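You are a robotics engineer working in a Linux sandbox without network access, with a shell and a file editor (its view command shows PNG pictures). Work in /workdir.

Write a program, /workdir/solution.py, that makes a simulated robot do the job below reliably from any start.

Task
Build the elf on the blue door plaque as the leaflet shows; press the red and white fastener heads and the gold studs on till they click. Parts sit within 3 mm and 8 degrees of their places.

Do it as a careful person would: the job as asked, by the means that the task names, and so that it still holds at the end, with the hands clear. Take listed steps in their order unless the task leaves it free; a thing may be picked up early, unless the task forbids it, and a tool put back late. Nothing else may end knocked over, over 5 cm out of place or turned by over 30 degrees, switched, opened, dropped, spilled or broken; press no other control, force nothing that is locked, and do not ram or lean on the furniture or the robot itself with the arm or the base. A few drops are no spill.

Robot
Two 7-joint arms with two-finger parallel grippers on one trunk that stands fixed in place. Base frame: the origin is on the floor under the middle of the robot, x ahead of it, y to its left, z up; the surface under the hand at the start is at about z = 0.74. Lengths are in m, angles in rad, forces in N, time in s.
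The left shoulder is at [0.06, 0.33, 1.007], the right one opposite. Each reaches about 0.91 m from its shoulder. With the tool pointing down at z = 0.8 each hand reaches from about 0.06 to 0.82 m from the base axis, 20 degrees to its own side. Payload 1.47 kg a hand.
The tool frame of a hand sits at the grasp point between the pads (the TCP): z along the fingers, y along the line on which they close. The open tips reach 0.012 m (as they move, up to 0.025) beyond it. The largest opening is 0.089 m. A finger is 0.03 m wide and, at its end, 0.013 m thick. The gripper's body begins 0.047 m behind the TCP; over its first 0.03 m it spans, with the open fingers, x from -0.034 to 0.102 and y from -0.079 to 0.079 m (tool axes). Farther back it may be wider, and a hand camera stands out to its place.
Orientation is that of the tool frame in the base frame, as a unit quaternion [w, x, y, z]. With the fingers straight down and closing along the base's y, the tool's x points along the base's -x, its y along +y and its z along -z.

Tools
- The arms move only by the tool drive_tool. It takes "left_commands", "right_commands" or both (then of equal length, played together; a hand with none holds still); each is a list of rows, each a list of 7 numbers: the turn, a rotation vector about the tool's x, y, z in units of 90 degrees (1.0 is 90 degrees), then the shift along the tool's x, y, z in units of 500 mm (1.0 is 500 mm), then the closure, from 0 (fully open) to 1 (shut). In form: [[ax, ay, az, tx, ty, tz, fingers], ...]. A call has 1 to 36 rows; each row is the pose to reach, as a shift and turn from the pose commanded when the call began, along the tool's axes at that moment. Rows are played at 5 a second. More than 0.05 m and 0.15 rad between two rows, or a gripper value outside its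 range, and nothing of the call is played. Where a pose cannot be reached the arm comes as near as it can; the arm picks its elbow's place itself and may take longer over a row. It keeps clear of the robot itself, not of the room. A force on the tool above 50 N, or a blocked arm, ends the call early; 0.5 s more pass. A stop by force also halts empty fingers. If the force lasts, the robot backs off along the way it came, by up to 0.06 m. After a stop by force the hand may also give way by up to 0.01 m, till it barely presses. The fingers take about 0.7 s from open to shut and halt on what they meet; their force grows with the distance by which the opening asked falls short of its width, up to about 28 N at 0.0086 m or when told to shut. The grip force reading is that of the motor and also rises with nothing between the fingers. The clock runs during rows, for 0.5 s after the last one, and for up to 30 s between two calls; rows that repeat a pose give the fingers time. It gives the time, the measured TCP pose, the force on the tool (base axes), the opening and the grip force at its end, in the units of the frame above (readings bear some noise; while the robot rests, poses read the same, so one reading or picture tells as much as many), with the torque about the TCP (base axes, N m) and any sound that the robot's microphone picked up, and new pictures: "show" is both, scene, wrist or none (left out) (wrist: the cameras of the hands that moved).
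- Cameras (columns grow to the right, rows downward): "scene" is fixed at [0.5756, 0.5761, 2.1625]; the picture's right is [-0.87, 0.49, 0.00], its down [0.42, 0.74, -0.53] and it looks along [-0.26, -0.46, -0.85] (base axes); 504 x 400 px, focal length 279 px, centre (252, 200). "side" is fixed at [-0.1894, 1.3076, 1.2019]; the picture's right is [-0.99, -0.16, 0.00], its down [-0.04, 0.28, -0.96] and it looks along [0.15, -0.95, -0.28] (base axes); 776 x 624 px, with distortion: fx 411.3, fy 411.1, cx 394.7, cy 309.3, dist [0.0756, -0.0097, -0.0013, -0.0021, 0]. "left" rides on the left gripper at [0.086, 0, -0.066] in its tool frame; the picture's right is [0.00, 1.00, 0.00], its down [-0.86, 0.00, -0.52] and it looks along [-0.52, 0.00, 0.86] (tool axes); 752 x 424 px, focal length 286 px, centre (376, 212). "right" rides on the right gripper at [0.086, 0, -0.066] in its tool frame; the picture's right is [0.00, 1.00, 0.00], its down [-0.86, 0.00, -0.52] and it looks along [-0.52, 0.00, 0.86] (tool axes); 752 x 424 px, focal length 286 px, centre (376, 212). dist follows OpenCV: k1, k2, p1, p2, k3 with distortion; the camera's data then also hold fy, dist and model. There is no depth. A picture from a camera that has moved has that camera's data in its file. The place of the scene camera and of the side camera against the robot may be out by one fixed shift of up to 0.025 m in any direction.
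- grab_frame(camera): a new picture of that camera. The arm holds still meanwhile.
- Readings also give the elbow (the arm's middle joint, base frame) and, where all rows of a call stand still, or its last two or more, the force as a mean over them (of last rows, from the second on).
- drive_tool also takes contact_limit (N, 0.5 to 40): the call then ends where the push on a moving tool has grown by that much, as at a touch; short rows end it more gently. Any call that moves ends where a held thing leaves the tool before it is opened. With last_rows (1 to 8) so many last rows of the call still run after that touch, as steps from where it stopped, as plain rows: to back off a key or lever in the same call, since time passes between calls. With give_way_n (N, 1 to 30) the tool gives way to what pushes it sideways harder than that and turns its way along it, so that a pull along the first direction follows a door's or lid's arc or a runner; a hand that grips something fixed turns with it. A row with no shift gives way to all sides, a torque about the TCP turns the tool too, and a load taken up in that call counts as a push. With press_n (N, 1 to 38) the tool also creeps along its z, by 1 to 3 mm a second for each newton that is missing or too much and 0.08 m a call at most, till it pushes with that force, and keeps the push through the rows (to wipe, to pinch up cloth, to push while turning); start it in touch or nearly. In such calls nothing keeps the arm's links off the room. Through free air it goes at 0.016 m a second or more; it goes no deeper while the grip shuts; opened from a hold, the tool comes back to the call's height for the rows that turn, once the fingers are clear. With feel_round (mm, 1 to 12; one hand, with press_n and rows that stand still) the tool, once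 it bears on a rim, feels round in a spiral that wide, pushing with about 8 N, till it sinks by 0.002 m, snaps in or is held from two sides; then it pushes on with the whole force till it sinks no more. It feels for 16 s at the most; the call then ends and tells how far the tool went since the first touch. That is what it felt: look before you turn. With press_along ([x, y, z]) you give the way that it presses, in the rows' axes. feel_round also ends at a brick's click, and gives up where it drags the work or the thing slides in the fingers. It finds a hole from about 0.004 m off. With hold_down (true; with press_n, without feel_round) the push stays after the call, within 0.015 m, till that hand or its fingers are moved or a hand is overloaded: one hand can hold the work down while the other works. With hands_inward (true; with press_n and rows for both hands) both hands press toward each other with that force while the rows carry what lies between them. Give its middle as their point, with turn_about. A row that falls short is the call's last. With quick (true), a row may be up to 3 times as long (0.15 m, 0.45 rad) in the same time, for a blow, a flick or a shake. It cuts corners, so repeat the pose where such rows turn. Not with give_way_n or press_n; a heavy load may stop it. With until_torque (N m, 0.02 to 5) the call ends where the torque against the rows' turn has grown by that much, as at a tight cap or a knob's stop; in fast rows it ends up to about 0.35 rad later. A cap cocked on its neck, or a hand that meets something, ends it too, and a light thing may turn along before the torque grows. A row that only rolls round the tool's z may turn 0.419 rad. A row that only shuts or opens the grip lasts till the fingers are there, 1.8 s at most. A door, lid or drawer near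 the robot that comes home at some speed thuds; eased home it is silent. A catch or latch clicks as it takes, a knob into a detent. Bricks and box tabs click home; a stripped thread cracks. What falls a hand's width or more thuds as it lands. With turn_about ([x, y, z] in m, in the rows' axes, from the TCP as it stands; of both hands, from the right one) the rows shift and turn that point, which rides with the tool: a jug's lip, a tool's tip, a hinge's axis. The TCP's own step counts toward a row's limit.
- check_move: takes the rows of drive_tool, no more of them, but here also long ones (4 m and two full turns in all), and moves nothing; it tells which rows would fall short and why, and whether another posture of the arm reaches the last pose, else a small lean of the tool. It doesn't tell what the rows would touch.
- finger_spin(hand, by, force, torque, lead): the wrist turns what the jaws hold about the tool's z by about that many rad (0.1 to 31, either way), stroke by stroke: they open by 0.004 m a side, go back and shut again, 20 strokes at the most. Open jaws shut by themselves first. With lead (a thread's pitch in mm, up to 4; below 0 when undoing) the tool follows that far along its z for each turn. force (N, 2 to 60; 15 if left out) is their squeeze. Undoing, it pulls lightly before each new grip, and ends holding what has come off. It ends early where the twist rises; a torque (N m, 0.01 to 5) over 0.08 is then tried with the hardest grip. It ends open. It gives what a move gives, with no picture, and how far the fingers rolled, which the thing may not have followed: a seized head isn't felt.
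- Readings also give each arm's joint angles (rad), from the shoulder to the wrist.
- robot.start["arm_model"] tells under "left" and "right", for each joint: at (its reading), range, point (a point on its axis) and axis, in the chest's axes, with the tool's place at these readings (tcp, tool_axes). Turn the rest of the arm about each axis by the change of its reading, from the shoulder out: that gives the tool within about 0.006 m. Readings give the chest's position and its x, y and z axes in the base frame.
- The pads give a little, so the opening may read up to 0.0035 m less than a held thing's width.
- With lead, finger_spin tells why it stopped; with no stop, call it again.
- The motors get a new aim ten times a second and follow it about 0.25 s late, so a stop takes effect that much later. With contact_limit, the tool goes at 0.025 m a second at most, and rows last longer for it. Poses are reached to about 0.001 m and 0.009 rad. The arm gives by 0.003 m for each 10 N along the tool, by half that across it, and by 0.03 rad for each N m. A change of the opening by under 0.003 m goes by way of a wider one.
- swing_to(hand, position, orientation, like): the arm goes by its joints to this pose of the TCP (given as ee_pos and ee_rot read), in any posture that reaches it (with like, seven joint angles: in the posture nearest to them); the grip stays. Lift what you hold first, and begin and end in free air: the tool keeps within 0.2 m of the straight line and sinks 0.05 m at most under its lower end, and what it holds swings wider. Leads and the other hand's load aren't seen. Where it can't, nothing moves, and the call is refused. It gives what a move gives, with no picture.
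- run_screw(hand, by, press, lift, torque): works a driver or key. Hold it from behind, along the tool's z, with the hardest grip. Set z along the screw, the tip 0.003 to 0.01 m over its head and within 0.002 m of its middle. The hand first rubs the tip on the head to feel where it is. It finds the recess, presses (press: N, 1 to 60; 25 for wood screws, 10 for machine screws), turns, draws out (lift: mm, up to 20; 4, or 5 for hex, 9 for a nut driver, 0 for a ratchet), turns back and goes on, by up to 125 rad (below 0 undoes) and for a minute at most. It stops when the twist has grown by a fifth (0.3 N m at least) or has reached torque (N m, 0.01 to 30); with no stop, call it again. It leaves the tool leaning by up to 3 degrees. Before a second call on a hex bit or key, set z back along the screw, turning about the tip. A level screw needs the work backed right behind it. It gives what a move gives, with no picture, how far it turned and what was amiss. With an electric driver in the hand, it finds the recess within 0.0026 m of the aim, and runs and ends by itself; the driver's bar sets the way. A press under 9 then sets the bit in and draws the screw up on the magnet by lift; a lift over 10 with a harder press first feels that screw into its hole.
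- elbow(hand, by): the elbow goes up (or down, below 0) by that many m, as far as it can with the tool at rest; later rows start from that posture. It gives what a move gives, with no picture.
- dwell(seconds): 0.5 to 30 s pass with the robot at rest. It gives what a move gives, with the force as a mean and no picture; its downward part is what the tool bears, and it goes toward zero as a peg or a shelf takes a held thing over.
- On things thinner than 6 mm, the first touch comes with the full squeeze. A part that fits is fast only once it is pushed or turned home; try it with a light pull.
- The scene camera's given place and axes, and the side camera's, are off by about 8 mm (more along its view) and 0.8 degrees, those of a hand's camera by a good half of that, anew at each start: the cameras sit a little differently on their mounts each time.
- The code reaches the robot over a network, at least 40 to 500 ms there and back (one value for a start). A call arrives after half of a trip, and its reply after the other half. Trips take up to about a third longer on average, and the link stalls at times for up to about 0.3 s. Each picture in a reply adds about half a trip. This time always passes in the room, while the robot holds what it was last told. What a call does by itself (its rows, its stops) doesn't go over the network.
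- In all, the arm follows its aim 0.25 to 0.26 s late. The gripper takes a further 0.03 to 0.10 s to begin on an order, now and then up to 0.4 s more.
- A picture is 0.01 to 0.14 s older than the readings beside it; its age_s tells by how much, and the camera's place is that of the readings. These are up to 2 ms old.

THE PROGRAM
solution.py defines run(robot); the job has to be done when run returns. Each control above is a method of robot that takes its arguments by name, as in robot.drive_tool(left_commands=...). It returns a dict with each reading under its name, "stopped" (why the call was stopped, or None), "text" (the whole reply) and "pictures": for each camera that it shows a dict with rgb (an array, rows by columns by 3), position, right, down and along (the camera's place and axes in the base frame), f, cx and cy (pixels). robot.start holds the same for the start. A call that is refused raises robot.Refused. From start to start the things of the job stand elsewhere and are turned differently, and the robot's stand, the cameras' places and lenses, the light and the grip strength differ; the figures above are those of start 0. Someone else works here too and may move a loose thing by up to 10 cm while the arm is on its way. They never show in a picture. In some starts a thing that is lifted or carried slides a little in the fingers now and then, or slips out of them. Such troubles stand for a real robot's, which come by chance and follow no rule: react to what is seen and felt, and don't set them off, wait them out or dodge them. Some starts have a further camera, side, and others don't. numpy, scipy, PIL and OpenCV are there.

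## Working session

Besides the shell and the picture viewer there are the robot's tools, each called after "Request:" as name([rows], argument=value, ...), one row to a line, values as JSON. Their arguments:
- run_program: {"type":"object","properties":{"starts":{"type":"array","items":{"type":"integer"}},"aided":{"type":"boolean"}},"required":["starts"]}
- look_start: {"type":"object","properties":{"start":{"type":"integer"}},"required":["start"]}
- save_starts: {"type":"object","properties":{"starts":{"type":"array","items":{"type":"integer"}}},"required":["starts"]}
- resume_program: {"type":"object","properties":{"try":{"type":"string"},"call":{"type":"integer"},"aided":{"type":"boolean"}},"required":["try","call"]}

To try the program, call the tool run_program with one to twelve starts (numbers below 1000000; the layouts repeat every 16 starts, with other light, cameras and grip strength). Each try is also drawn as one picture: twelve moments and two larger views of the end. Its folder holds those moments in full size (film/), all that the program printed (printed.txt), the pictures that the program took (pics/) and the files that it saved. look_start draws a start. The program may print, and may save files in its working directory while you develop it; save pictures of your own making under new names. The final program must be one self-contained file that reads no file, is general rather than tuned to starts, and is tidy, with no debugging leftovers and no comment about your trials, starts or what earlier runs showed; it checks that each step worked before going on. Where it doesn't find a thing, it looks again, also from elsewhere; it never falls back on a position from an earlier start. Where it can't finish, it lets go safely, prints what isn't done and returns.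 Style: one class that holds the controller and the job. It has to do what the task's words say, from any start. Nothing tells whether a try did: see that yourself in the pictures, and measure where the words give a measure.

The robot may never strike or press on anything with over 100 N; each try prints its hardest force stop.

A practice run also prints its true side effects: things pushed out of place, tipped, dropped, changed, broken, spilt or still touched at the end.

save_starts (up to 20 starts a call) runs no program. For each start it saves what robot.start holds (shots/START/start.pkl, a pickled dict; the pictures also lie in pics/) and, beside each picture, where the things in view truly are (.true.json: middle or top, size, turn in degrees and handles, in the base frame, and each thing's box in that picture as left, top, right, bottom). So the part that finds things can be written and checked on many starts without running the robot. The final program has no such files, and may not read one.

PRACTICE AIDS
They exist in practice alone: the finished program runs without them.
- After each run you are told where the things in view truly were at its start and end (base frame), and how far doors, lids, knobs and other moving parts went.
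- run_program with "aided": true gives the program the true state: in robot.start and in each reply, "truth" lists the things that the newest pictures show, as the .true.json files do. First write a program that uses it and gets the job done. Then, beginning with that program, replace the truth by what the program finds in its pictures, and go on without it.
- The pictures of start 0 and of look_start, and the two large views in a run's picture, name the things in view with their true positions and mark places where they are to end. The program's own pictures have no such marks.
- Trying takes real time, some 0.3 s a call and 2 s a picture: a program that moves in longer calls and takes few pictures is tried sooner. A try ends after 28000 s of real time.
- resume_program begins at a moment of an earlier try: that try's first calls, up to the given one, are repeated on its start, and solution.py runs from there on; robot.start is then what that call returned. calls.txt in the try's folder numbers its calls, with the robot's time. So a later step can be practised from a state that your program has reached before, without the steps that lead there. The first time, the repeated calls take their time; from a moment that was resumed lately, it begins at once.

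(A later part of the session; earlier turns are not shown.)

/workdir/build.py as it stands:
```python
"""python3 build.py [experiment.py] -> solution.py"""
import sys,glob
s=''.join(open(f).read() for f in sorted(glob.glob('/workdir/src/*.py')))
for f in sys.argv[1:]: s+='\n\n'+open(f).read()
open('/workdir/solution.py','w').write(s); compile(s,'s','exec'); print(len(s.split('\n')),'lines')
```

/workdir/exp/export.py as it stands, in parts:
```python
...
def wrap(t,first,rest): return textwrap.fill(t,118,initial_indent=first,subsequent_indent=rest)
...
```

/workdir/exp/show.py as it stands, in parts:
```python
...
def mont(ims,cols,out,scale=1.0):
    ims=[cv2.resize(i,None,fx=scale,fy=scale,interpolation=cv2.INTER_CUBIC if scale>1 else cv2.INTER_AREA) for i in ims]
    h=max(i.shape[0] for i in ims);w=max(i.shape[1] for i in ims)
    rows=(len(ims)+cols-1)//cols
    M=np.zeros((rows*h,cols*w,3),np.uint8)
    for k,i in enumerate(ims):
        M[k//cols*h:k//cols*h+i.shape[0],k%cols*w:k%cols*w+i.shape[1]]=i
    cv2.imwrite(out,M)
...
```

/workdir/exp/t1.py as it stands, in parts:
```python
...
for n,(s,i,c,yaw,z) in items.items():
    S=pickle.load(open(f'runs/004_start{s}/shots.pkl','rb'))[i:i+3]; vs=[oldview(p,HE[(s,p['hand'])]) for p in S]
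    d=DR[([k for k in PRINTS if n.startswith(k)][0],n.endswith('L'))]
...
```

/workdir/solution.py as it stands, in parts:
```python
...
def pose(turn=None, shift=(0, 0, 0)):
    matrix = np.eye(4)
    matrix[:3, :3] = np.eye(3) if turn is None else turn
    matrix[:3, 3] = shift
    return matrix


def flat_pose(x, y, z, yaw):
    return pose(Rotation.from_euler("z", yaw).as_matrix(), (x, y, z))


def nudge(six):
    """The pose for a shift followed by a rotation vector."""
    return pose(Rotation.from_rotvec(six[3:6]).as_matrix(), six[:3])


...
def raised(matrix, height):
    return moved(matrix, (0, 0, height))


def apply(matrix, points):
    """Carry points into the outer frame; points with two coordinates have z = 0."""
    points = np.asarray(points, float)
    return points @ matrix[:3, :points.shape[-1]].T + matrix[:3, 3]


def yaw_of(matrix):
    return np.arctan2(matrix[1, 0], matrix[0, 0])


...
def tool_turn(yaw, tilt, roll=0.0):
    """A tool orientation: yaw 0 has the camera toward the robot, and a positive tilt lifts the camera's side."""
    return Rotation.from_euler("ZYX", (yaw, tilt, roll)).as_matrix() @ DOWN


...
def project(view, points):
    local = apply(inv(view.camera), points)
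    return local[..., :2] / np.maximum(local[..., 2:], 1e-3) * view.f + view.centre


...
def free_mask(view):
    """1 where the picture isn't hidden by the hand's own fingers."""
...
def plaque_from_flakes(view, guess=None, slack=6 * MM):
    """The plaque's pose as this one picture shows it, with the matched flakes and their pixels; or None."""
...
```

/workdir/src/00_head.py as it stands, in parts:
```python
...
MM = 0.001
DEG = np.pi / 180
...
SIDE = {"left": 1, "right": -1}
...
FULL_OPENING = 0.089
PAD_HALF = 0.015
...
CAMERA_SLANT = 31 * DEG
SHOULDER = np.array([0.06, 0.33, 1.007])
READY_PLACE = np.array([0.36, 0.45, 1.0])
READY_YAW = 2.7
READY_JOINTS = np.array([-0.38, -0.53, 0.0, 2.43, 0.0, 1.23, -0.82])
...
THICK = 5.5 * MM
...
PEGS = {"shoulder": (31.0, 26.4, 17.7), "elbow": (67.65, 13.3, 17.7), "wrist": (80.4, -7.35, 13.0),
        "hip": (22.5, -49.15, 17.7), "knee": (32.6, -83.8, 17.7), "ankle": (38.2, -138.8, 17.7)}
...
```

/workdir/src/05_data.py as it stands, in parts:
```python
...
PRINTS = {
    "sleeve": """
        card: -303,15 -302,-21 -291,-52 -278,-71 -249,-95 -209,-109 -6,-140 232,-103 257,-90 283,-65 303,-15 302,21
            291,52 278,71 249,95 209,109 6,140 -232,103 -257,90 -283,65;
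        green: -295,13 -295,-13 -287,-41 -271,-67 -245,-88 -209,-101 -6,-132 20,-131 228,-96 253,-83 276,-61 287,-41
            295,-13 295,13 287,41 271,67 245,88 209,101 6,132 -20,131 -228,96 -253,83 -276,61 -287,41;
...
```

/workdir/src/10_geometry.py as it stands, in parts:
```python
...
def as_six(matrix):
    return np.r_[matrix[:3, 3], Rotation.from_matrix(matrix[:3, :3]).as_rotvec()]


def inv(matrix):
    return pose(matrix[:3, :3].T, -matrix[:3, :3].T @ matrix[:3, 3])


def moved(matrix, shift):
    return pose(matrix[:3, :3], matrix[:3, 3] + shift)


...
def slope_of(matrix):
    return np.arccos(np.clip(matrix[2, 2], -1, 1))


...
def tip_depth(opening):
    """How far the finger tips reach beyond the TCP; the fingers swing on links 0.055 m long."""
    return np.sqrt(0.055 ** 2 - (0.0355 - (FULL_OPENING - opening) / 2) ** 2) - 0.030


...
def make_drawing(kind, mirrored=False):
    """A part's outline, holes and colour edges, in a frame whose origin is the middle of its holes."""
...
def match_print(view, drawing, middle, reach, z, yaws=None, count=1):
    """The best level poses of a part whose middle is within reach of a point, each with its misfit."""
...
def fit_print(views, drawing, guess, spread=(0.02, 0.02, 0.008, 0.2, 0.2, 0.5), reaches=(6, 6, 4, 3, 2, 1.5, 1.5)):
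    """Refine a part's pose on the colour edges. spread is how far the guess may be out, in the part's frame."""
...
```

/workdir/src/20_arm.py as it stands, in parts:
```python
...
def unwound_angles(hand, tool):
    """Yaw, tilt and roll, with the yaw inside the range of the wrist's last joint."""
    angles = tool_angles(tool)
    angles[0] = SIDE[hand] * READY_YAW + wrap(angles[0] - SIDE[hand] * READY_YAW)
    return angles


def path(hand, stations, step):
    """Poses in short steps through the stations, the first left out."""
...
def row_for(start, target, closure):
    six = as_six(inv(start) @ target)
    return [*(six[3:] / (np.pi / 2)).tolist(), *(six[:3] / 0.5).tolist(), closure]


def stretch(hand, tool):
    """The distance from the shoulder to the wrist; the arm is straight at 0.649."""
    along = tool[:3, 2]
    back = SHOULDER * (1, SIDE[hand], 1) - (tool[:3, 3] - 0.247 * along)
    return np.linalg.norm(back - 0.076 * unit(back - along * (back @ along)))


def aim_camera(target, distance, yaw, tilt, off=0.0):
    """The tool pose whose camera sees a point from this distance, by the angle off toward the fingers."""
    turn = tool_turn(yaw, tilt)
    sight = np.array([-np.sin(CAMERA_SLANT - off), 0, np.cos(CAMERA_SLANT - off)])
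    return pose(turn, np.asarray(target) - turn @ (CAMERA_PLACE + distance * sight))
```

```bash
cd /workdir; cat > /tmp/a.py <<'E'
import pickle,numpy as np
np.set_printoptions(precision=2,suppress=True,linewidth=250)
o=pickle.load(open('runs/006_start0/noise.pkl','rb'))
for k,e in o.items():
    e=e[:,:3]; print(k,'mean',e.mean(0),'sd',e.std(0),'rms diff lag1..5',[float(np.sqrt(((e[l:]-e[:-l])**2).mean()).round(2)) for l in (1,2,3,4,6,8)])
for k in('AB1','AB10','AB10lim'): print(k); print(o[k][:,:3].T.round(1))
E
python3 /tmp/a.py
```

```text
AB1 mean [-0.6  -0.59 -0.16] sd [0.55 0.49 0.5 ] rms diff lag1..5 [0.48, 0.55, 0.61, 0.66, 0.71, 0.75]
AB10 mean [-0.94 -0.68 -0.29] sd [0.63 0.55 0.61] rms diff lag1..5 [0.62, 0.74, 0.82, 0.86, 0.92, 0.87]
AB10lim mean [-1.44 -0.12 -0.72] sd [0.9  0.56 0.7 ] rms diff lag1..5 [0.69, 0.84, 0.95, 0.92, 1.04, 1.01]
tiny mean [-2.   -0.8  -0.21] sd [0.   0.   0.01] rms diff lag1..5 [0.01, 0.0, 0.01, 0.0, 0.0, 0.0]
AB10give mean [-1.78 -1.31 -0.33] sd [0.2  0.24 0.21] rms diff lag1..5 [0.33, 0.29, 0.31, 0.31, 0.32, 0.35]
AB10rest5 mean [-1.74 -1.94  0.07] sd [0.29 0.88 0.39] rms diff lag1..5 [0.55, 0.66, 0.63, 0.65, 0.79, 0.85]
AB10rest0 mean [-2.02 -1.76  0.01] sd [0.89 0.76 0.59] rms diff lag1..5 [0.76, 0.88, 1.09, 1.24, 1.31, 1.26]
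AB1
[[ 1.6  0.2  0.2 -0.1 -0.2 -0.2 -0.4 -0.5 -0.5 -0.5 -0.5 -0.1 -0.1 -0.1 -1.  -0.9 -0.9 -1.1 -1.  -1.  -1.1 -1.3 -1.1 -1.2 -1.2 -0.6 -1.3 -0.5 -0.8 -0.9 -0.1 -0.3 -0.3 -0.4 -1.1 -0.9 -0.9 -1.1 -1.  -0.9]
 [-0.2 -0.3 -0.5 -0.9 -0.8 -0.8 -1.3 -1.4 -1.1 -1.1 -1.1 -0.2 -0.2 -0.2  0.1  0.   0.2  0.1  0.1  0.  -0.5 -0.2 -0.3 -0.4 -0.4 -1.7 -1.1 -1.8 -0.3 -0.3 -0.9 -0.8 -0.8 -1.1 -0.6 -0.6 -0.8 -0.5 -0.4 -0.5]
 [ 0.3  0.  -0.3 -0.2 -1.2 -0.2  0.1 -0.2 -0.1  0.8 -0.2 -0.1 -1.   0.  -0.2 -0.2 -0.1 -0.2 -1.1 -1.  -0.9 -1.   0.  -0.1  0.2 -0.4 -0.1  0.9 -0.1 -0.3  0.1  0.9 -0.1 -0.1  0.   0.3  0.5  0.2 -0.7 -0.7]]
AB10
[[-1.1 -0.2 -0.4 -0.3 -0.5 -0.5  0.4 -1.1 -1.  -2.  -2.1 -1.8 -1.1 -0.6 -0.9 -0.4 -0.9 -1.3 -2.1 -1.6 -2.1 -1.7 -1.7 -0.6  0.  -0.3 -1.8 -0.6  0.  -1.2 -1.  -0.6 -0.7 -0.4 -0.9 -1.2 -0.6 -0.4 -0.7 -1.5]
 [-0.5 -0.1 -0.4 -0.9 -0.5 -0.9 -1.2 -1.  -1.  -1.4 -2.  -1.4 -1.5 -0.9 -0.5 -0.3 -0.3 -1.9 -0.9 -0.7 -0.8 -0.8 -0.4 -0.6 -1.  -0.3  0.  -0.1 -1.3 -0.4 -1.  -0.7 -0.1  0.5  0.3 -0.4  0.4 -0.8 -0.5 -0.7]
 [ 0.4 -0.1 -0.6 -0.7 -0.6 -0.6  0.7  1.   0.3  0.   0.2  0.8  0.9  0.2 -0.4  0.  -1.5 -1.1 -0.7 -0.8  0.  -0.5 -0.5 -0.4 -0.8  0.4 -0.9  0.4 -0.1  0.1  0.1 -0.9 -0.8 -0.4 -1.1 -0.6 -0.1 -0.8 -1.  -1.2]]
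AB10lim
[[-1.  -0.5 -1.3 -0.6 -0.6 -0.7 -0.7 -1.1 -0.9 -0.9 -1.3 -1.3 -1.6 -1.  -1.1 -0.4 -0.8 -0.6 -0.6 -1.1 -1.6 -2.7 -2.9 -3.6 -3.3 -2.9 -2.8 -2.2 -1.2 -2. ]
 [ 0.   0.6  0.5  0.5  1.2 -0.4  0.2 -0.8 -0.  -0.1  0.3  0.1  0.3  0.2  0.3 -0.9 -0.1  0.1 -0.  -1.  -0.   0.2 -0.1 -0.5 -1.  -0.  -0.3 -0.6 -1.5 -0.8]
 [-1.6 -0.9 -1.3 -2.5 -1.6  0.4  0.1 -0.7 -1.  -0.5 -0.5 -0.5 -0.5 -0.3 -0.9 -0.8 -1.  -0.4 -1.9 -1.4 -0.1  0.8  0.2 -1.3 -0.5 -1.5  0.1 -0.6 -0.5 -0.4]]
```

```bash
cd /workdir
cat > src/40_controller.py <<'E'


# ---------------------------------------------------------------- the robot and its job

class Trouble(Exception):
    """A step didn't go as planned and has to be tried anew."""


class ElfBuilder:
    def __init__(self, robot):
        self.robot = robot
        self.reply = robot.start
        self.opening = {hand: FULL_OPENING for hand in SIDE}
        self.mount = {hand: np.eye(4) for hand in SIDE}
        self.plaque = {}

    # ------------------------------------------------------------ moving

    def tool(self, hand):
        """The tool's measured pose."""
        w, x, y, z = self.reply[hand + "_ee_rot"]
        return pose(Rotation.from_quat((x, y, z, w)).as_matrix(), self.reply[hand + "_ee_pos"])

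    def width(self, hand):
        return self.reply[hand + "_gripper_width"]

    def force(self, hand):
        return np.array(self.reply[hand + "_force"])

    def drive(self, hand, poses, opening=None, **options):
        """Play these poses as rows. Tells whether the arm went all the way."""
        if opening is not None:
            self.opening[hand] = opening
        closure = float(np.clip(1 - self.opening[hand] / FULL_OPENING, 0, 1))
        start = self.tool(hand)
        for first in range(0, len(poses), 20):
            batch = poses[first:first + 20]
            rows = [row_for(start, target, closure) for target in batch]
            self.reply = self.robot.drive_tool(**{hand + "_commands": rows}, **options)
            if self.reply["stopped"] or "out of reach" in self.reply["text"]:
                return False
            start = batch[-1]
        return True

    def move(self, hand, *targets, opening=None, step=0.045, rest=1, **options):
        poses = path(hand, (self.tool(hand),) + targets, step)
        return self.drive(hand, poses + poses[-1:] * rest, opening, **options)

    def ease(self, hand, target, step=4 * MM, **options):
        """A short move under force control, which also lands closer to its aim than a plain one."""
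        return self.move(hand, target, step=step, **{"give_way_n": 15, **options})

    def set_opening(self, hand, opening):
        self.drive(hand, [self.tool(hand)] * 2, opening)

    def park(self, hand):
        """Bring the arm to its own side, in the posture from which it reaches the whole table."""
        ready = pose(tool_turn(SIDE[hand] * READY_YAW, 0), READY_PLACE * (1, SIDE[hand], 1))
        tool = self.tool(hand)
        self.move(hand, raised(tool, np.clip(READY_PLACE[2] - 0.1 - tool[2, 3], 0, None)), ready)
        if abs(np.array(self.reply[hand + "_joint angles"]) - READY_JOINTS).max() > 0.5:
            x, y, z, w = Rotation.from_matrix(ready[:3, :3]).as_quat()
            self.reply = self.robot.swing_to(hand=hand, position=ready[:3, 3].tolist(), orientation=[w, x, y, z],
                                             like=READY_JOINTS.tolist())

    # ------------------------------------------------------------ looking

    def view_from(self, hand, picture):
        axes = Rotation.from_matrix(np.stack([picture[name] for name in ("right", "down", "along")], 1)).as_matrix()
        given = pose(axes, picture["position"])
        view = Record(hand=hand, rgb=picture["rgb"].astype(np.float32), f=picture["f"], given=given,
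                      centre=np.array([picture["cx"], picture["cy"]]) - 0.5, camera=given @ self.mount[hand],
                      tool=self.tool(hand), opening=self.width(hand))
        view.free = free_mask(view)
        return view

    def look(self, hand):
        return self.view_from(hand, self.robot.grab_frame(camera=hand)["pictures"][hand])

    def look_at(self, hand, target, distance, turn=0.0, tilt=CAMERA_SLANT):
        self.move(hand, camera_pose(hand, target, distance, turn, tilt), rest=2)
        return self.look(hand)

    def calibrate(self, hand, rough):
        """Find how the hand's camera sits on its mount, and the plaque in this arm's own frame."""
        sightings = []
        for distance, turn, tilt in ((0.3, 0, 31), (0.25, -1.3, 10), (0.22, 0, 0), (0.25, 1.3, 10), (0.22, 0, 45)):
            view = self.look_at(hand, rough[:3, 3], distance, turn, tilt * DEG)
            seen = plaque_from_flakes(view, rough, 30 * MM)
            if seen:
                sightings.append((view, seen))
        self.mount[hand], self.plaque[hand], scatter = fit_mount(sightings)
        return sightings, scatter
E
cat >> src/20_arm.py <<'E'


def camera_pose(hand, target, distance, turn, tilt):
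    """The reachable pose nearest to a wish; turn counts from having the camera on the side away from the shoulder."""
    outward = np.arctan2(target[1] - SIDE[hand] * SHOULDER[1], target[0] - SHOULDER[0]) + np.pi
    for share in np.linspace(0, 1, 21):
        tool = aim_camera(target, distance, outward + turn * (1 - share), tilt + share * (55 * DEG - tilt))
        if stretch(hand, tool) < REACH:
            break
    return tool


def fit_mount(sightings, level=None):
    """The camera's offset on its mount and the plaque's pose that explain all sightings, and their scatter in px."""
    rough = sightings[0][1].pose
    start = flat_pose(*rough[:3, 3], yaw_of(rough))

    def residuals(values):
        plaque = start @ nudge(values[6:])
        errors = [(project(Record(camera=view.given @ nudge(values), f=view.f, centre=view.centre),
                           apply(plaque, seen.points)) - seen.pixels).ravel() for view, seen in sightings]
        touch = [] if level is None else [(plaque[2, 3] - level) / (0.1 * MM)]
        return np.concatenate(errors + [values[:6] / 0.01, touch])

    fit = least_squares(residuals, np.zeros(12), x_scale=MM, loss="soft_l1", f_scale=1.0)
    return nudge(fit.x), start @ nudge(fit.x[6:]), np.sqrt(np.mean(fit.fun ** 2))
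E
python3 - <<'E'
s=open('/workdir/src/00_head.py').read()
s=s.replace("READY_PLACE =","REACH = 0.635\nREADY_PLACE =")
open('/workdir/src/00_head.py','w').write(s)
E
cat > exp/dbg.py <<'E'
import pickle, time
np.set_printoptions(precision=2,suppress=True,linewidth=200)
K6=np.array([1e3,1e3,1e3,57.3,57.3,57.3])
def extra(r): return [l for l in r['text'].split('\n') if l and not l.startswith(('t:','left_','right_','chest','truth','right joints','left joints'))]
class X(ElfBuilder):
    shots=[]; tag=''
    def look(s,h):
        v=super().look(h); v.tag=s.tag; w=Record(**vars(v)); w.rgb=v.rgb.astype(np.uint8); w.free=v.free.astype(np.uint8); s.shots.append(w); return v
    def save(s): pickle.dump(s.shots,open('shots.pkl','wb')); pickle.dump((s.mount,s.plaque),open('cal.pkl','wb'))
    def say(s,h,tag='',T=None):
        e='' if T is None else 'err %s'%(np.r_[s.tool(h)[:3,3]-T[:3,3],Rotation.from_matrix(s.tool(h)[:3,:3]@T[:3,:3].T).as_rotvec()]*K6)
        print(tag,'t%.1f'%s.reply['t'],s.tool(h)[:3,3]*1e3,e,'F',s.force(h),'w %.1f %.0fN'%(s.width(h)*1e3,s.reply[h+'_gripper_force']),(s.reply['stopped'] or '')[:70],[l for l in extra(s.reply) if l!=s.reply['stopped']][:3] or '')
def truth(robot,name): return [t for t in robot.start['truth'] if name in t['name']]
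E
python3 - <<'E'
import json; print(json.load(open('/workdir/shots/0/pics/000_scene.true.json')) if 0 else '')
import glob; print(glob.glob('/workdir/shots/0/*/*')); print(open(glob.glob('/workdir/shots/0/pics/*scene*true.json')[0]).read()[:900])
E
```

```text
['/workdir/shots/0/pics/000_scene.png', '/workdir/shots/0/pics/000_left.json', '/workdir/shots/0/pics/000_left.png', '/workdir/shots/0/pics/000_side.true.json', '/workdir/shots/0/pics/000_scene.json', '/workdir/shots/0/pics/000_scene.true.json', '/workdir/shots/0/pics/000_right.true.json', '/workdir/shots/0/pics/000_right.png', '/workdir/shots/0/pics/000_left.true.json', '/workdir/shots/0/pics/000_side.json', '/workdir/shots/0/pics/000_right.json', '/workdir/shots/0/pics/000_side.png']
{"time_s": 0.0, "things": [{"name": "door plaque", "centre": [0.552, 0.025, 0.756], "size": [0.25, 0.33, 0.033], "yaw": -90.0, "tilt": 0, "foot_top_z": [0.74, 0.773], "box": [167, 232, 244, 302]}, {"name": "elf hand", "centre": [0.39, -0.24, 0.749], "size": [0.056, 0.076, 0.006], "yaw": -3.0, "tilt": 0, "foot_top_z": [0.746, 0.751], "box": [206, 208, 217, 218]}, {"name": "elf boot", "centre": [0.688, -0.406, 0.749], "size": [0.06, 0.09, 0.006], "yaw": 49.0, "tilt": 0, "foot_top_z": [0.746, 0.751], "box": [144, 210, 161, 218]}, {"name": "elf hand", "centre": [0.528, 0.512, 0.748], "size": [0.057, 0.077, 0.006], "yaw": -119.0, "tilt": 9, "foot_top_z": [0.739, 0.757], "box": [248, 346, 265, 361]}, {"name": "elf boot", "centre": [0.553, 0.242, 0.753], "size": [0.06, 0.09, 0.006], "yaw": -108.0, "tilt": 10, "foot_top_z": [0.743, 0.762], "box": [214, 295, 233, 306]}, {"name": "elf sleeve", "ce
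```

```bash
cd /workdir; cat > exp/common.py <<'E'
DR={(k,m):make_drawing(k,m) for k in PRINTS for m in((False,True) if k in('hand','boot') else (False,))}
def seat(kind,side):
    f=np.array([side,1])
    if kind in('sleeve','thigh'):
        a,c=[np.array(PEGS[n][:2])*f*MM for n in(('shoulder','elbow') if kind=='sleeve' else ('hip','knee'))]
        return flat_pose(*(a+c)/2,THICK,np.arctan2(*(c-a)[::-1]))
    return flat_pose(*DR[kind,side<0].origin,2*THICK if kind!='head' else 0.0168,0)
def setup(robot,hands):
    b=X(robot); rough=plaque_from_flakes(b.view_from('right',robot.start['pictures']['right'])).pose
    for h in SIDE: b.park(h)
    for h in hands:
        b.tag='cal'; S,sc=b.calibrate(h,rough); print(h,len(S),'scatter %.2f'%sc,as_six(b.mount[h])*K6,as_six(b.plaque[h])*K6)
        if h!=hands[-1]: b.park(h)
    return b
def close_look(b,h,d,c):
    b.tag=d.kind; c=np.array([c[0],c[1],0.752])
    vs=[b.look_at(h,c,0.2,0,31*DEG)]
    m=match_print(vs[0],d,c,0.04,0.753); f=fit_print(vs,d,m[0][1]); c=apply(f.pose,d.middle)
    vs.append(b.look_at(h,c,0.17,0,0)); f=fit_print(vs,d,f.pose)
    print(d.name,'misfit %.2f score %.2f'%(m[0][0],f.score),as_six(f.pose)*K6,'slope %.1f'%(slope_of(f.pose)/DEG)); return f.pose
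def grasp_pose(point,yaw,tilt,width,depth):
    """tool in the part's frame; lowest finger corner at z=-depth over point"""
    R=tool_turn(yaw,tilt); corner=np.array([-np.sign(tilt)*(PAD_HALF-0.003),0,tip_depth(width)])
    low=tip_depth(width)*np.cos(tilt)+PAD_HALF*abs(np.sin(tilt))
    p=np.array([point[0],point[1],0])-R@corner; p[2]=low-depth
    return pose(R,p)
def pick(b,h,T,width,margin=0.012):
    b.move(h,raised(b.tool(h),0.0),raised(T,0.05),opening=width+margin); b.ease(h,raised(T,0.012),step=0.01); b.say(h,'above',raised(T,0.012))
    b.ease(h,T,step=0.002,contact_limit=3); b.say(h,'down',T)
    b.set_opening(h,0); b.say(h,'shut',T); G=b.tool(h)
    b.move(h,raised(G,0.05),step=0.015); b.say(h,'lifted'); return G
def place(b,h,d,held,S,tip=0.0177,give=2,off=(0,0)):
    P=b.plaque[h]; up=tip+THICK-S[2,3]
    T=raised(P@S,up+0.008)@inv(held)
    b.move(h,raised(T,0.04),T,rest=2); b.tag='hover'; v=b.look(h)
    f=fit_print([v],d,v.tool@held,spread=(.004,.004,.0007,.05,.05,.2)); pl=plaque_from_flakes(v,P)
    print('in hand',as_six(inv(held)@inv(v.tool)@f.pose)*K6,'score %.2f vis %.2f'%(f.score,f.visible),'plaque',pl and (as_six(inv(P)@pl.pose)*K6,len(pl.points)))
    held=inv(v.tool)@f.pose
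    T=moved(P@S,(off[0],off[1],0))@inv(held)
    for i in range(2): b.ease(h,raised(T,up+0.002)); b.say(h,'aim',raised(T,up+0.002))
    b.ease(h,raised(T,0.001),step=0.002,contact_limit=6,give_way_n=give); b.say(h,'insert',T)
    b.tag='in'; b.look(h)
    b.set_opening(h,b.width(h)+0.007); b.say(h,'open',T); b.move(h,raised(b.tool(h),0.05),step=0.015)
    b.tag='after'; v=b.look(h); f=fit_print([v],d,P@S); print('after',as_six(inv(P@S)@f.pose)*K6,'score %.2f'%f.score)
def best_yaw(h,part,S,cands,tilt):
    out=[]
    for yaw in cands:
        g=pose(tool_turn(yaw,tilt)); out.append((max(abs(unwound_angles(h,A@g)[0]-SIDE[h]*READY_YAW) for A in(part,S)),yaw))
    return min(out)[1]
E
cat > exp/e3.py <<'E'
def run(robot):
    b=setup(robot,['left','right']); h='right'
    try:
        d=DR['sleeve',False]; part=close_look(b,h,d,(0.416,-0.376)); S=seat('sleeve',1)
        yaw=best_yaw(h,part,b.plaque[h]@S,(0,np.pi),0)
        G=pick(b,h,part@grasp_pose((0,0),yaw,0,0.028,0.0045),0.028); place(b,h,d,inv(G)@part,S)
        b.park(h); h='left'
        d=DR['thigh',False]; part=close_look(b,h,d,(0.393,0.332)); S=seat('thigh',-1)
        if abs(wrap(yaw_of(part)))>np.pi/2: part=part@flat_pose(0,0,0,np.pi)
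        if abs(wrap(yaw_of(b.plaque[h]@S)))>np.pi/2: S=S@flat_pose(0,0,0,np.pi)
        G=pick(b,h,part@grasp_pose((0,0),np.pi,25*DEG,0.034,0.0045),0.034); place(b,h,d,inv(G)@part,S)
        d=DR['thigh',False]; part=close_look(b,h,d,(0.429,0.458)); S=seat('thigh',1)
        if abs(wrap(yaw_of(part)))>np.pi/2: part=part@flat_pose(0,0,0,np.pi)
        if abs(wrap(yaw_of(b.plaque[h]@S)))>np.pi/2: S=S@flat_pose(0,0,0,np.pi)
        G=pick(b,h,part@grasp_pose((0,0),np.pi,0,0.034,0.0045),0.034); place(b,h,d,inv(G)@part,S,off=(0.0008,0.0008))
        b.park(h)
    finally: b.save()
E
python3 build.py exp/dbg.py exp/common.py exp/e3.py
```

```text
823 lines
```

Request:
run_program(starts=[0], aided=true)

```text
start 0: the program ran to its end; ended at 158 s after 86 calls; force stops 0; side effects: none; picture: runs/007_start0/film.png
truly, at the start (base frame, m): door plaque middle [0.552, 0.025, 0.756], turned -90.0 degrees; elf hand middle [0.39, -0.24, 0.749], turned -3.0 degrees; elf boot middle [0.688, -0.406, 0.749], turned 49.0 degrees; elf hand middle [0.528, 0.512, 0.748], turned -119.0 degrees; elf boot middle [0.553, 0.242, 0.753], turned -108.0 degrees; elf sleeve middle [0.416, -0.376, 0.749], turned 162.0 degrees; elf sleeve middle [0.768, 0.02, 0.743], turned -87.0 degrees; elf thigh middle [0.393, 0.332, 0.743], turned 69.0 degrees; elf thigh middle [0.429, 0.458, 0.752], turned -58.0 degrees; elf tunic middle [0.619, -0.233, 0.763], turned -177.0 degrees; elf head middle [0.739, 0.386, 0.757], turned 100.0 degrees; fastener head middle [0.443, -0.328, 0.751], turned 47.0 degrees; fastener head middle [0.36, -0.135, 0.745], turned -31.0 degrees; fastener head middle [0.55, -0.149, 0.751], turned -105.0 degrees; fastener head middle [0.424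, -0.123, 0.745], turned 28.0 degrees; fastener head middle [0.454, -0.28, 0.751], turned 144.0 degrees
truly, at the end (base frame, m): door plaque middle [0.552, 0.025, 0.756], turned -90.0 degrees; elf hand middle [0.39, -0.24, 0.749], turned -3.0 degrees; elf boot middle [0.688, -0.406, 0.749], turned 49.0 degrees; elf hand middle [0.528, 0.512, 0.748], turned -119.0 degrees; elf boot middle [0.552, 0.242, 0.753], turned -108.0 degrees; elf sleeve middle [0.421, -0.369, 0.749], turned 149.0 degrees; elf sleeve middle [0.768, 0.02, 0.743], turned -87.0 degrees; elf thigh middle [0.391, 0.333, 0.743], turned 68.0 degrees; elf thigh middle [0.485, -0.002, 0.757], turned 16.0 degrees; elf tunic middle [0.619, -0.233, 0.763], turned -177.0 degrees; elf head middle [0.739, 0.386, 0.757], turned 100.0 degrees; fastener head middle [0.443, -0.328, 0.751], turned 47.0 degrees; fastener head middle [0.55, -0.149, 0.751], turned -105.0 degrees; fastener head middle [0.424, -0.123, 0.745], turned 28.0 degrees; fastener head middle [0.454, -0.28, 0.751], turned 144.0 degrees; fastener head middle [0.488, -0.232, 0.751], turned -168.0 degrees
 can: row 2 (row 2: joint 1, 6 at its end (1 is at the shoulder); short by 0.002 m and 0.0 rad)']
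open t84.9 [540.  -96.2 848.6] err [-29.75 -71.04  58.5    0.05  -0.24 -16.36] F [-0.4  0.6  0.3] w 7.8 0N  
after [-0.31  1.2  -3.01  0.21 -1.52  0.27] score 0.19
thigh misfit 0.16 score 0.99 [393.29 331.54 744.85   0.83   0.87  68.76] slope 1.1
above t103.7 [394.  331.8 780.8] err [ 0.05 -0.18 -0.01 -0.05  0.05  0.14] F [ 0.1 -0.1 -0.5] w 45.6 0N  
down t105.4 [394.  331.9 773.9] err [ 0.05 -0.08  5.09 -0.19  0.09  0.05] F [0.7 0.2 1.6] w 45.6 0N stopped in row 5 (left hand): the force on the tool changed by as much 
shut t106.9 [394.  331.8 773.8] err [ 0.05 -0.18  4.99 -0.05  0.08 -0.01] F [ 0.1 -0.1  0.9] w 0.0 23N  
lifted t108.6 [393.9 331.7 824.2]  F [ 0.6  0.8 -1.1] w 0.0 23N  
in hand [ 0. -0. -0.  0.  0.  0.] score 0.00 vis 0.00 plaque (array([ 0.2 ,  0.09, -0.04, -0.02,  0.03, -0.02]), 39)
aim t114.0 [485.3  52.9 808.4] err [-0.59  0.66  0.41  0.15  0.28  0.19] F [ 1.1  0.4 -0.2] w 0.0 23N  
aim t115.1 [486.2  52.5 807.2] err [ 0.31  0.26 -0.79 -0.13 -0.16 -0.43] F [ 0.7 -0.9 -0.9] w 0.0 23N  
insert t117.8 [485.8  52.4 790.3] err [-0.09  0.16  2.01 -0.14 -0.16  0.14] F [-0.5 -0.2 -0.1] w 0.0 22N  
open t119.4 [485.7  52.3 790.1] err [-0.19  0.06  1.81  0.11  0.05  0.2 ] F [-0.9  0.6  0.3] w 8.1 0N  
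after [0. 0. 0. 0. 0. 0.] score 0.00
thigh misfit 0.07 score 0.97 [427.97 458.16 753.3  -20.5   -8.71 122.72] slope 18.2
above t133.0 [421.7 459.3 784.4] err [-0.07  0.6   0.18  0.02  0.2  -0.14] F [-0.8  0.5  0.1] w 46.1 0N  
down t135.4 [421.9 458.9 772.8] err [ 0.13  0.2   0.58  0.04  0.21 -0.24] F [-0.1  0.3  0.1] w 46.1 0N stopped in row 8 (left hand): the force on the tool changed by as much 
shut t137.2 [421.8 458.9 772.7] err [ 0.03  0.2   0.48 -0.06  0.26 -0.26] F [0.7 0.3 0.1] w 34.4 27N  
lifted t138.9 [423.  460.2 822.6]  F [ 0.7  0.6 -0.5] w 34.4 27N  
in hand [ 0.73 -0.05  1.13 -0.15  1.09 -0.38] score 0.86 vis 0.81 plaque (array([ 0.12,  0.4 ,  0.11, -0.04, -0.04, -0.02]), 29)
aim t144.1 [484.7  -1.3 797.8] err [-0.29  0.72 -0.43  0.07  0.04 -0.16] F [ 0.1  0.5 -0.4] w 34.4 28N  
aim t145.2 [485.2  -2.8 797.8] err [ 0.21 -0.78 -0.43  0.07  0.04 -0.16] F [0.9 0.8 0.1] w 34.4 28N  
insert t148.3 [485.3  -2.3 779.7] err [ 0.31 -0.28  1.17 -0.14 -0.11  0.18] F [ 1.3 -0.5 -0.2] w 34.4 28N  
open t150.0 [485.3  -2.3 779.8] err [ 0.31 -0.28  1.27 -0.14 -0.11  0.18] F [-0.7  1.2  0.4] w 41.6 0N  
after [1.02 0.05 0.56 0.46 0.47 0.51] score 0.91
```

```bash
cd /workdir; head -22 runs/007_start0/printed.txt | cut -c1-420; cat > sh.py <<'E'
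"""python3 sh.py run_dir "idx expr or tag" cols scale [x0 y0 x1 y1]"""
import sys,pickle,cv2,numpy as np
sys.path.insert(0,'exp'); from show import mont
S=pickle.load(open(sys.argv[1]+'/shots.pkl','rb'))
try: idx=list(eval(sys.argv[2]))
except NameError: idx=[i for i,s in enumerate(S) if s.tag in sys.argv[2].split(',')]
box=list(map(int,sys.argv[5:9])) or [0,0,752,424]
ims=[]
for i in idx:
    im=np.ascontiguousarray(S[i].rgb[box[1]:box[3],box[0]:box[2],::-1]); sc=float(sys.argv[4]); im=cv2.resize(im,None,fx=sc,fy=sc,interpolation=cv2.INTER_CUBIC if sc>1 else cv2.INTER_AREA)
    cv2.putText(im,'%d %s'%(i,S[i].tag),(3,14),0,.5,(0,255,255)); ims.append(im)
mont(ims,int(sys.argv[3]),'v/a.png'); print(idx)
E
python3 sh.py runs/007_start0 "range(10,25)" 3 0.7
```

```text
left 5 scatter 0.12 [-4.77 -1.01 -1.37 -0.42  0.33 -0.11] [551.85  24.65 753.67  -0.08   0.12 -90.16]
right 5 scatter 0.16 [-0.9   1.33  2.12  0.01  0.18  0.48] [550.23  24.42 754.95  -0.04   0.01 -90.22]
sleeve misfit 0.04 score 0.95 [ 415.04 -376.41  752.16    1.31    1.49  162.06] slope 1.4
above t72.1 [ 415.2 -376.6  785.2] err [-0.22 -0.5   0.77  0.09 -0.24 -0.01] F [-0.1 -0.8  0.1] w 40.3 0N  
down t73.6 [ 415.4 -375.7  781.4] err [-0.02  0.4   8.97 -0.12 -0.1  -0.01] F [0.4 0.3 1.4] w 40.3 0N stopped in row 4 (right hand): the force on the tool changed by as muc 
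shut t75.1 [ 415.4 -375.8  781.8] err [-0.02  0.3   9.37 -0.12 -0.1  -0.01] F [-0.4  1.3  1.1] w 0.0 20N  
lifted t76.8 [ 414.2 -377.2  831.9]  F [-0.2 -0.6  0. ] w 0.0 20N  
in hand [0. 0. 0. 0. 0. 0.] score 0.00 vis 0.00 plaque (array([0.05, 0.45, 0.1 , 0.09, 0.03, 0.04]), 28)
aim t81.1 [540.3 -97.6 850.8] err [-29.45 -72.44  41.     0.09  -0.5  -17.28] F [-0.7 -0.8 -0.1] w 0.0 21N  ['right hand out of reach, approached as far as the arm can: row 1 (row 1: joint 1, 6 at its end (1 is at the shoulder); short by 0.001 m and 0.0 rad)']
aim t82.0 [539.9 -97.4 849.7] err [-29.85 -72.24  39.9    0.11  -0.34 -16.87] F [-0.6 -0.1 -0.2] w 0.0 20N  ['right hand out of reach, approached as far as the arm can: row 1 (row 1: joint 1, 6 at its end (1 is at the shoulder); short by 0.002 m and 0.0 rad)']
insert t83.1 [540.  -96.3 848.5] err [-29.75 -71.14  58.4    0.05  -0.24 -16.36] F [ 0.  -0.3 -0.3] w 0.0 21N  ['right hand out of reach, approached as far as the arm can: row 2 (row 2: joint 1, 6 at its end (1 is at the shoulder); short by 0.002 m and 0.0 rad)']
open t84.9 [540.  -96.2 848.6] err [-29.75 -71.04  58.5    0.05  -0.24 -16.36] F [-0.4  0.6  0.3] w 7.8 0N  
after [-0.31  1.2  -3.01  0.21 -1.52  0.27] score 0.19
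thigh misfit 0.16 score 0.99 [393.29 331.54 744.85   0.83   0.87  68.76] slope 1.1
above t103.7 [394.  331.8 780.8] err [ 0.05 -0.18 -0.01 -0.05  0.05  0.14] F [ 0.1 -0.1 -0.5] w 45.6 0N  
down t105.4 [394.  331.9 773.9] err [ 0.05 -0.08  5.09 -0.19  0.09  0.05] F [0.7 0.2 1.6] w 45.6 0N stopped in row 5 (left hand): the force on the tool changed by as much 
shut t106.9 [394.  331.8 773.8] err [ 0.05 -0.18  4.99 -0.05  0.08 -0.01] F [ 0.1 -0.1  0.9] w 0.0 23N  
lifted t108.6 [393.9 331.7 824.2]  F [ 0.6  0.8 -1.1] w 0.0 23N  
in hand [ 0. -0. -0.  0.  0.  0.] score 0.00 vis 0.00 plaque (array([ 0.2 ,  0.09, -0.04, -0.02,  0.03, -0.02]), 39)
aim t114.0 [485.3  52.9 808.4] err [-0.59  0.66  0.41  0.15  0.28  0.19] F [ 1.1  0.4 -0.2] w 0.0 23N  
aim t115.1 [486.2  52.5 807.2] err [ 0.31  0.26 -0.79 -0.13 -0.16 -0.43] F [ 0.7 -0.9 -0.9] w 0.0 23N  
insert t117.8 [485.8  52.4 790.3] err [-0.09  0.16  2.01 -0.14 -0.16  0.14] F [-0.5 -0.2 -0.1] w 0.0 22N  
[10, 11, 12, 13, 14, 15, 16, 17, 18, 19, 20, 21, 22, 23, 24]
```

View /workdir/v/a.png

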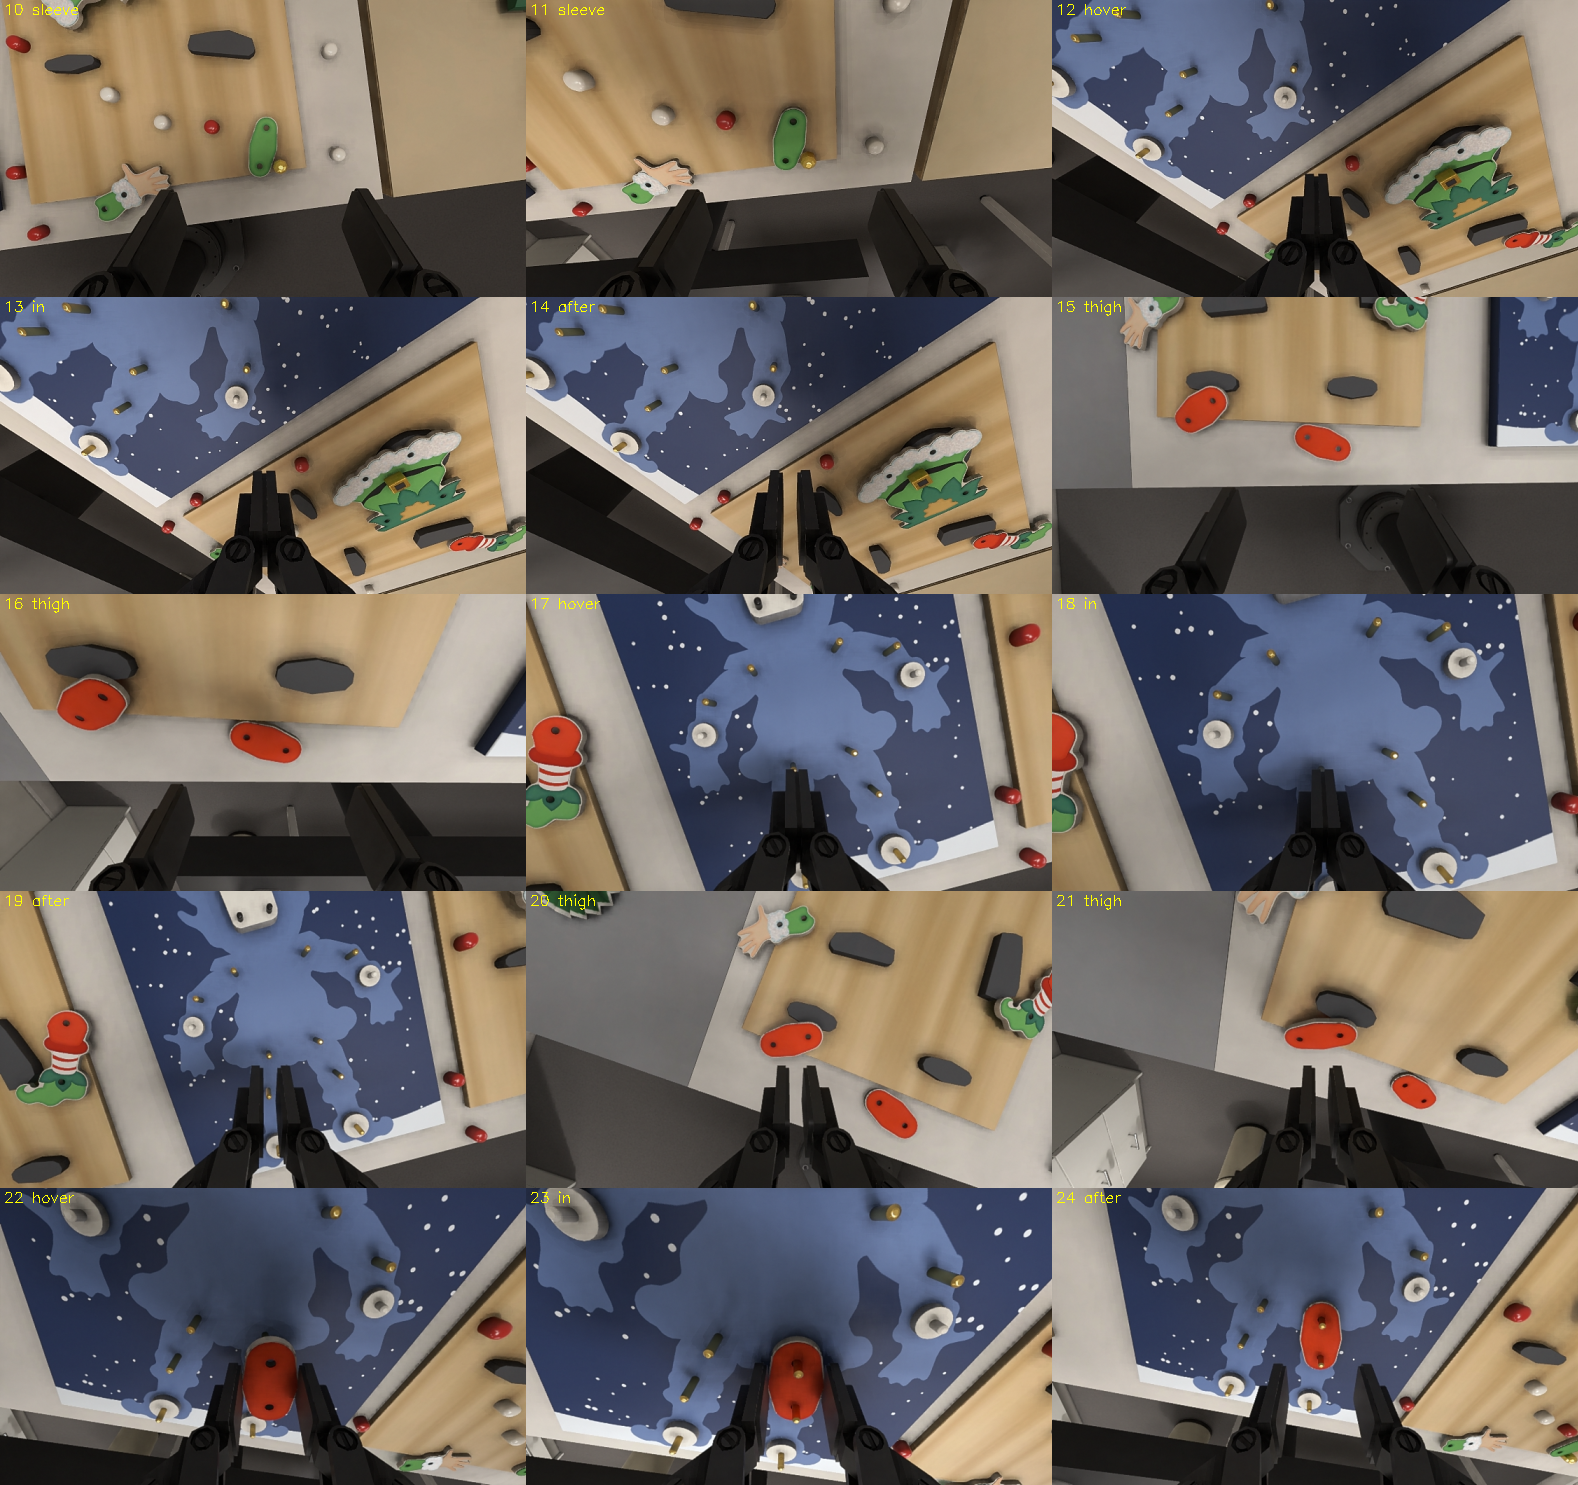

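```bash
cd /workdir; head -c 1500 runs/007_start0/calls.txt; ls runs/007_start0/pics | head; cat runs/007_start0/pics/$(ls runs/007_start0/pics | grep json | head -1)
```

```text
1 5.3 s drive_tool
2 6.6 s drive_tool
3 8.1 s swing_to
4 12.8 s drive_tool
5 14.1 s drive_tool
6 15.9 s swing_to
7 19.0 s drive_tool
8 19.1 s grab_frame
9 22.6 s drive_tool
10 22.8 s grab_frame
11 26.2 s drive_tool
12 26.4 s grab_frame
13 29.8 s drive_tool
14 30.0 s grab_frame
15 33.8 s drive_tool
16 34.0 s grab_frame
17 38.6 s drive_tool
18 43.0 s swing_to
19 46.3 s drive_tool
20 46.5 s grab_frame
21 50.0 s drive_tool
22 50.1 s grab_frame
23 53.6 s drive_tool
24 53.9 s grab_frame
25 57.4 s drive_tool
26 57.5 s grab_frame
27 61.2 s drive_tool
28 61.4 s grab_frame
29 65.5 s drive_tool
30 65.8 s grab_frame
31 68.2 s drive_tool
32 68.4 s grab_frame
33 70.4 s drive_tool
34 72.1 s drive_tool
35 73.6 s drive_tool
36 75.1 s drive_tool
37 76.8 s drive_tool
38 79.9 s drive_tool
39 80.1 s grab_frame
40 81.1 s drive_tool
41 82.0 s drive_tool
42 83.1 s drive_tool
43 83.3 s grab_frame
44 84.9 s drive_tool
45 85.8 s drive_tool
46 86.0 s grab_frame
47 87.2 s drive_tool
48 92.5 s swing_to
49 95.8 s drive_tool
50 96.0 s grab_frame
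51 98.2 s drive_tool
52 98.4 s grab_frame
53 102.0 s drive_tool
54 103.7 s drive_tool
55 105.4 s drive_tool
56 106.9 s drive_tool
57 108.6 s drive_tool
58 112.3 s drive_tool
59 112.5 s grab_frame
60 114.0 s drive_tool
61 115.1 s drive_tool
62 117.8 s drive_tool
63 118.0 s grab_frame
64 119.4 s drive_tool
65 121.1 s drive_tool
66 121.4 s grab_frame
67 124.6 s drive_tool
68 124.8 s grab_frame
69 127.2 s drive_tool
70 127.4 s grab_frame
71 131.2 s drive_tool
72 133.0 s000_left.json
000_left.png
000_right.json
000_right.png
000_scene.json
000_scene.png
000_side.json
000_side.png
011_left.json
011_left.png
{"position": [0.2836, 0.1296, 1.1529], "right": [0.001, 1.0, 0.0], "down": [0.8567, -0.0009, 0.5158], "along": [0.5158, -0.0005, -0.8567], "f": 286.0, "cx": 376.0, "cy": 212.0, "age_s": 0.052}
```

```bash
cd /workdir; cat > exp/e4.py <<'E'
def run(robot):
    b=X(robot); h='right'; b.park('left'); b.park(h); rng=np.random.default_rng(0); log=[]
    def reset(p,like):
        T=pose(tool_turn(-2.7,0),p); b.move(h,T); x,y,z,w=Rotation.from_matrix(T[:3,:3]).as_quat()
        b.reply=robot.swing_to(hand=h,position=list(p),orientation=[w,x,y,z],like=like); print('reset',b.reply[h+'_joint angles'])
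    for trial in range(4):
        if trial%2: reset((.36,-.45,1.0),[-.38,-.53,0,2.43,0,1.23,-.8])
        else: reset((.5,-.5,0.98),[-1.6,.7,1.4,2.0,-.7,1.2,-.3])
        log.append(('reset',None,b.reply[h+'_joint angles']))
        for k in range(9):
            while True:
                p=np.array([rng.uniform(.33,.68),rng.uniform(-.55,.15),rng.uniform(.84,.95)]); T=pose(tool_turn(-2.7+rng.uniform(-2,2),rng.choice([0,0,25*DEG])),p)
                if stretch(h,T)<REACH: break
            P=path(h,(b.tool(h),T),.045)
            for i in range(0,len(P),4):
                ok=b.drive(h,P[i:i+4]); log.append((P[i:i+4],b.tool(h),b.reply[h+'_joint angles']))
                if not ok: print(extra(b.reply)); break
            print(p,unwound_angles(h,T),np.array(b.reply[h+'_joint angles']),b.reply[h+'_elbow'])
    pickle.dump(log,open('log.pkl','wb'))
E
python3 build.py exp/dbg.py exp/e4.py
```

```text
774 lines
```

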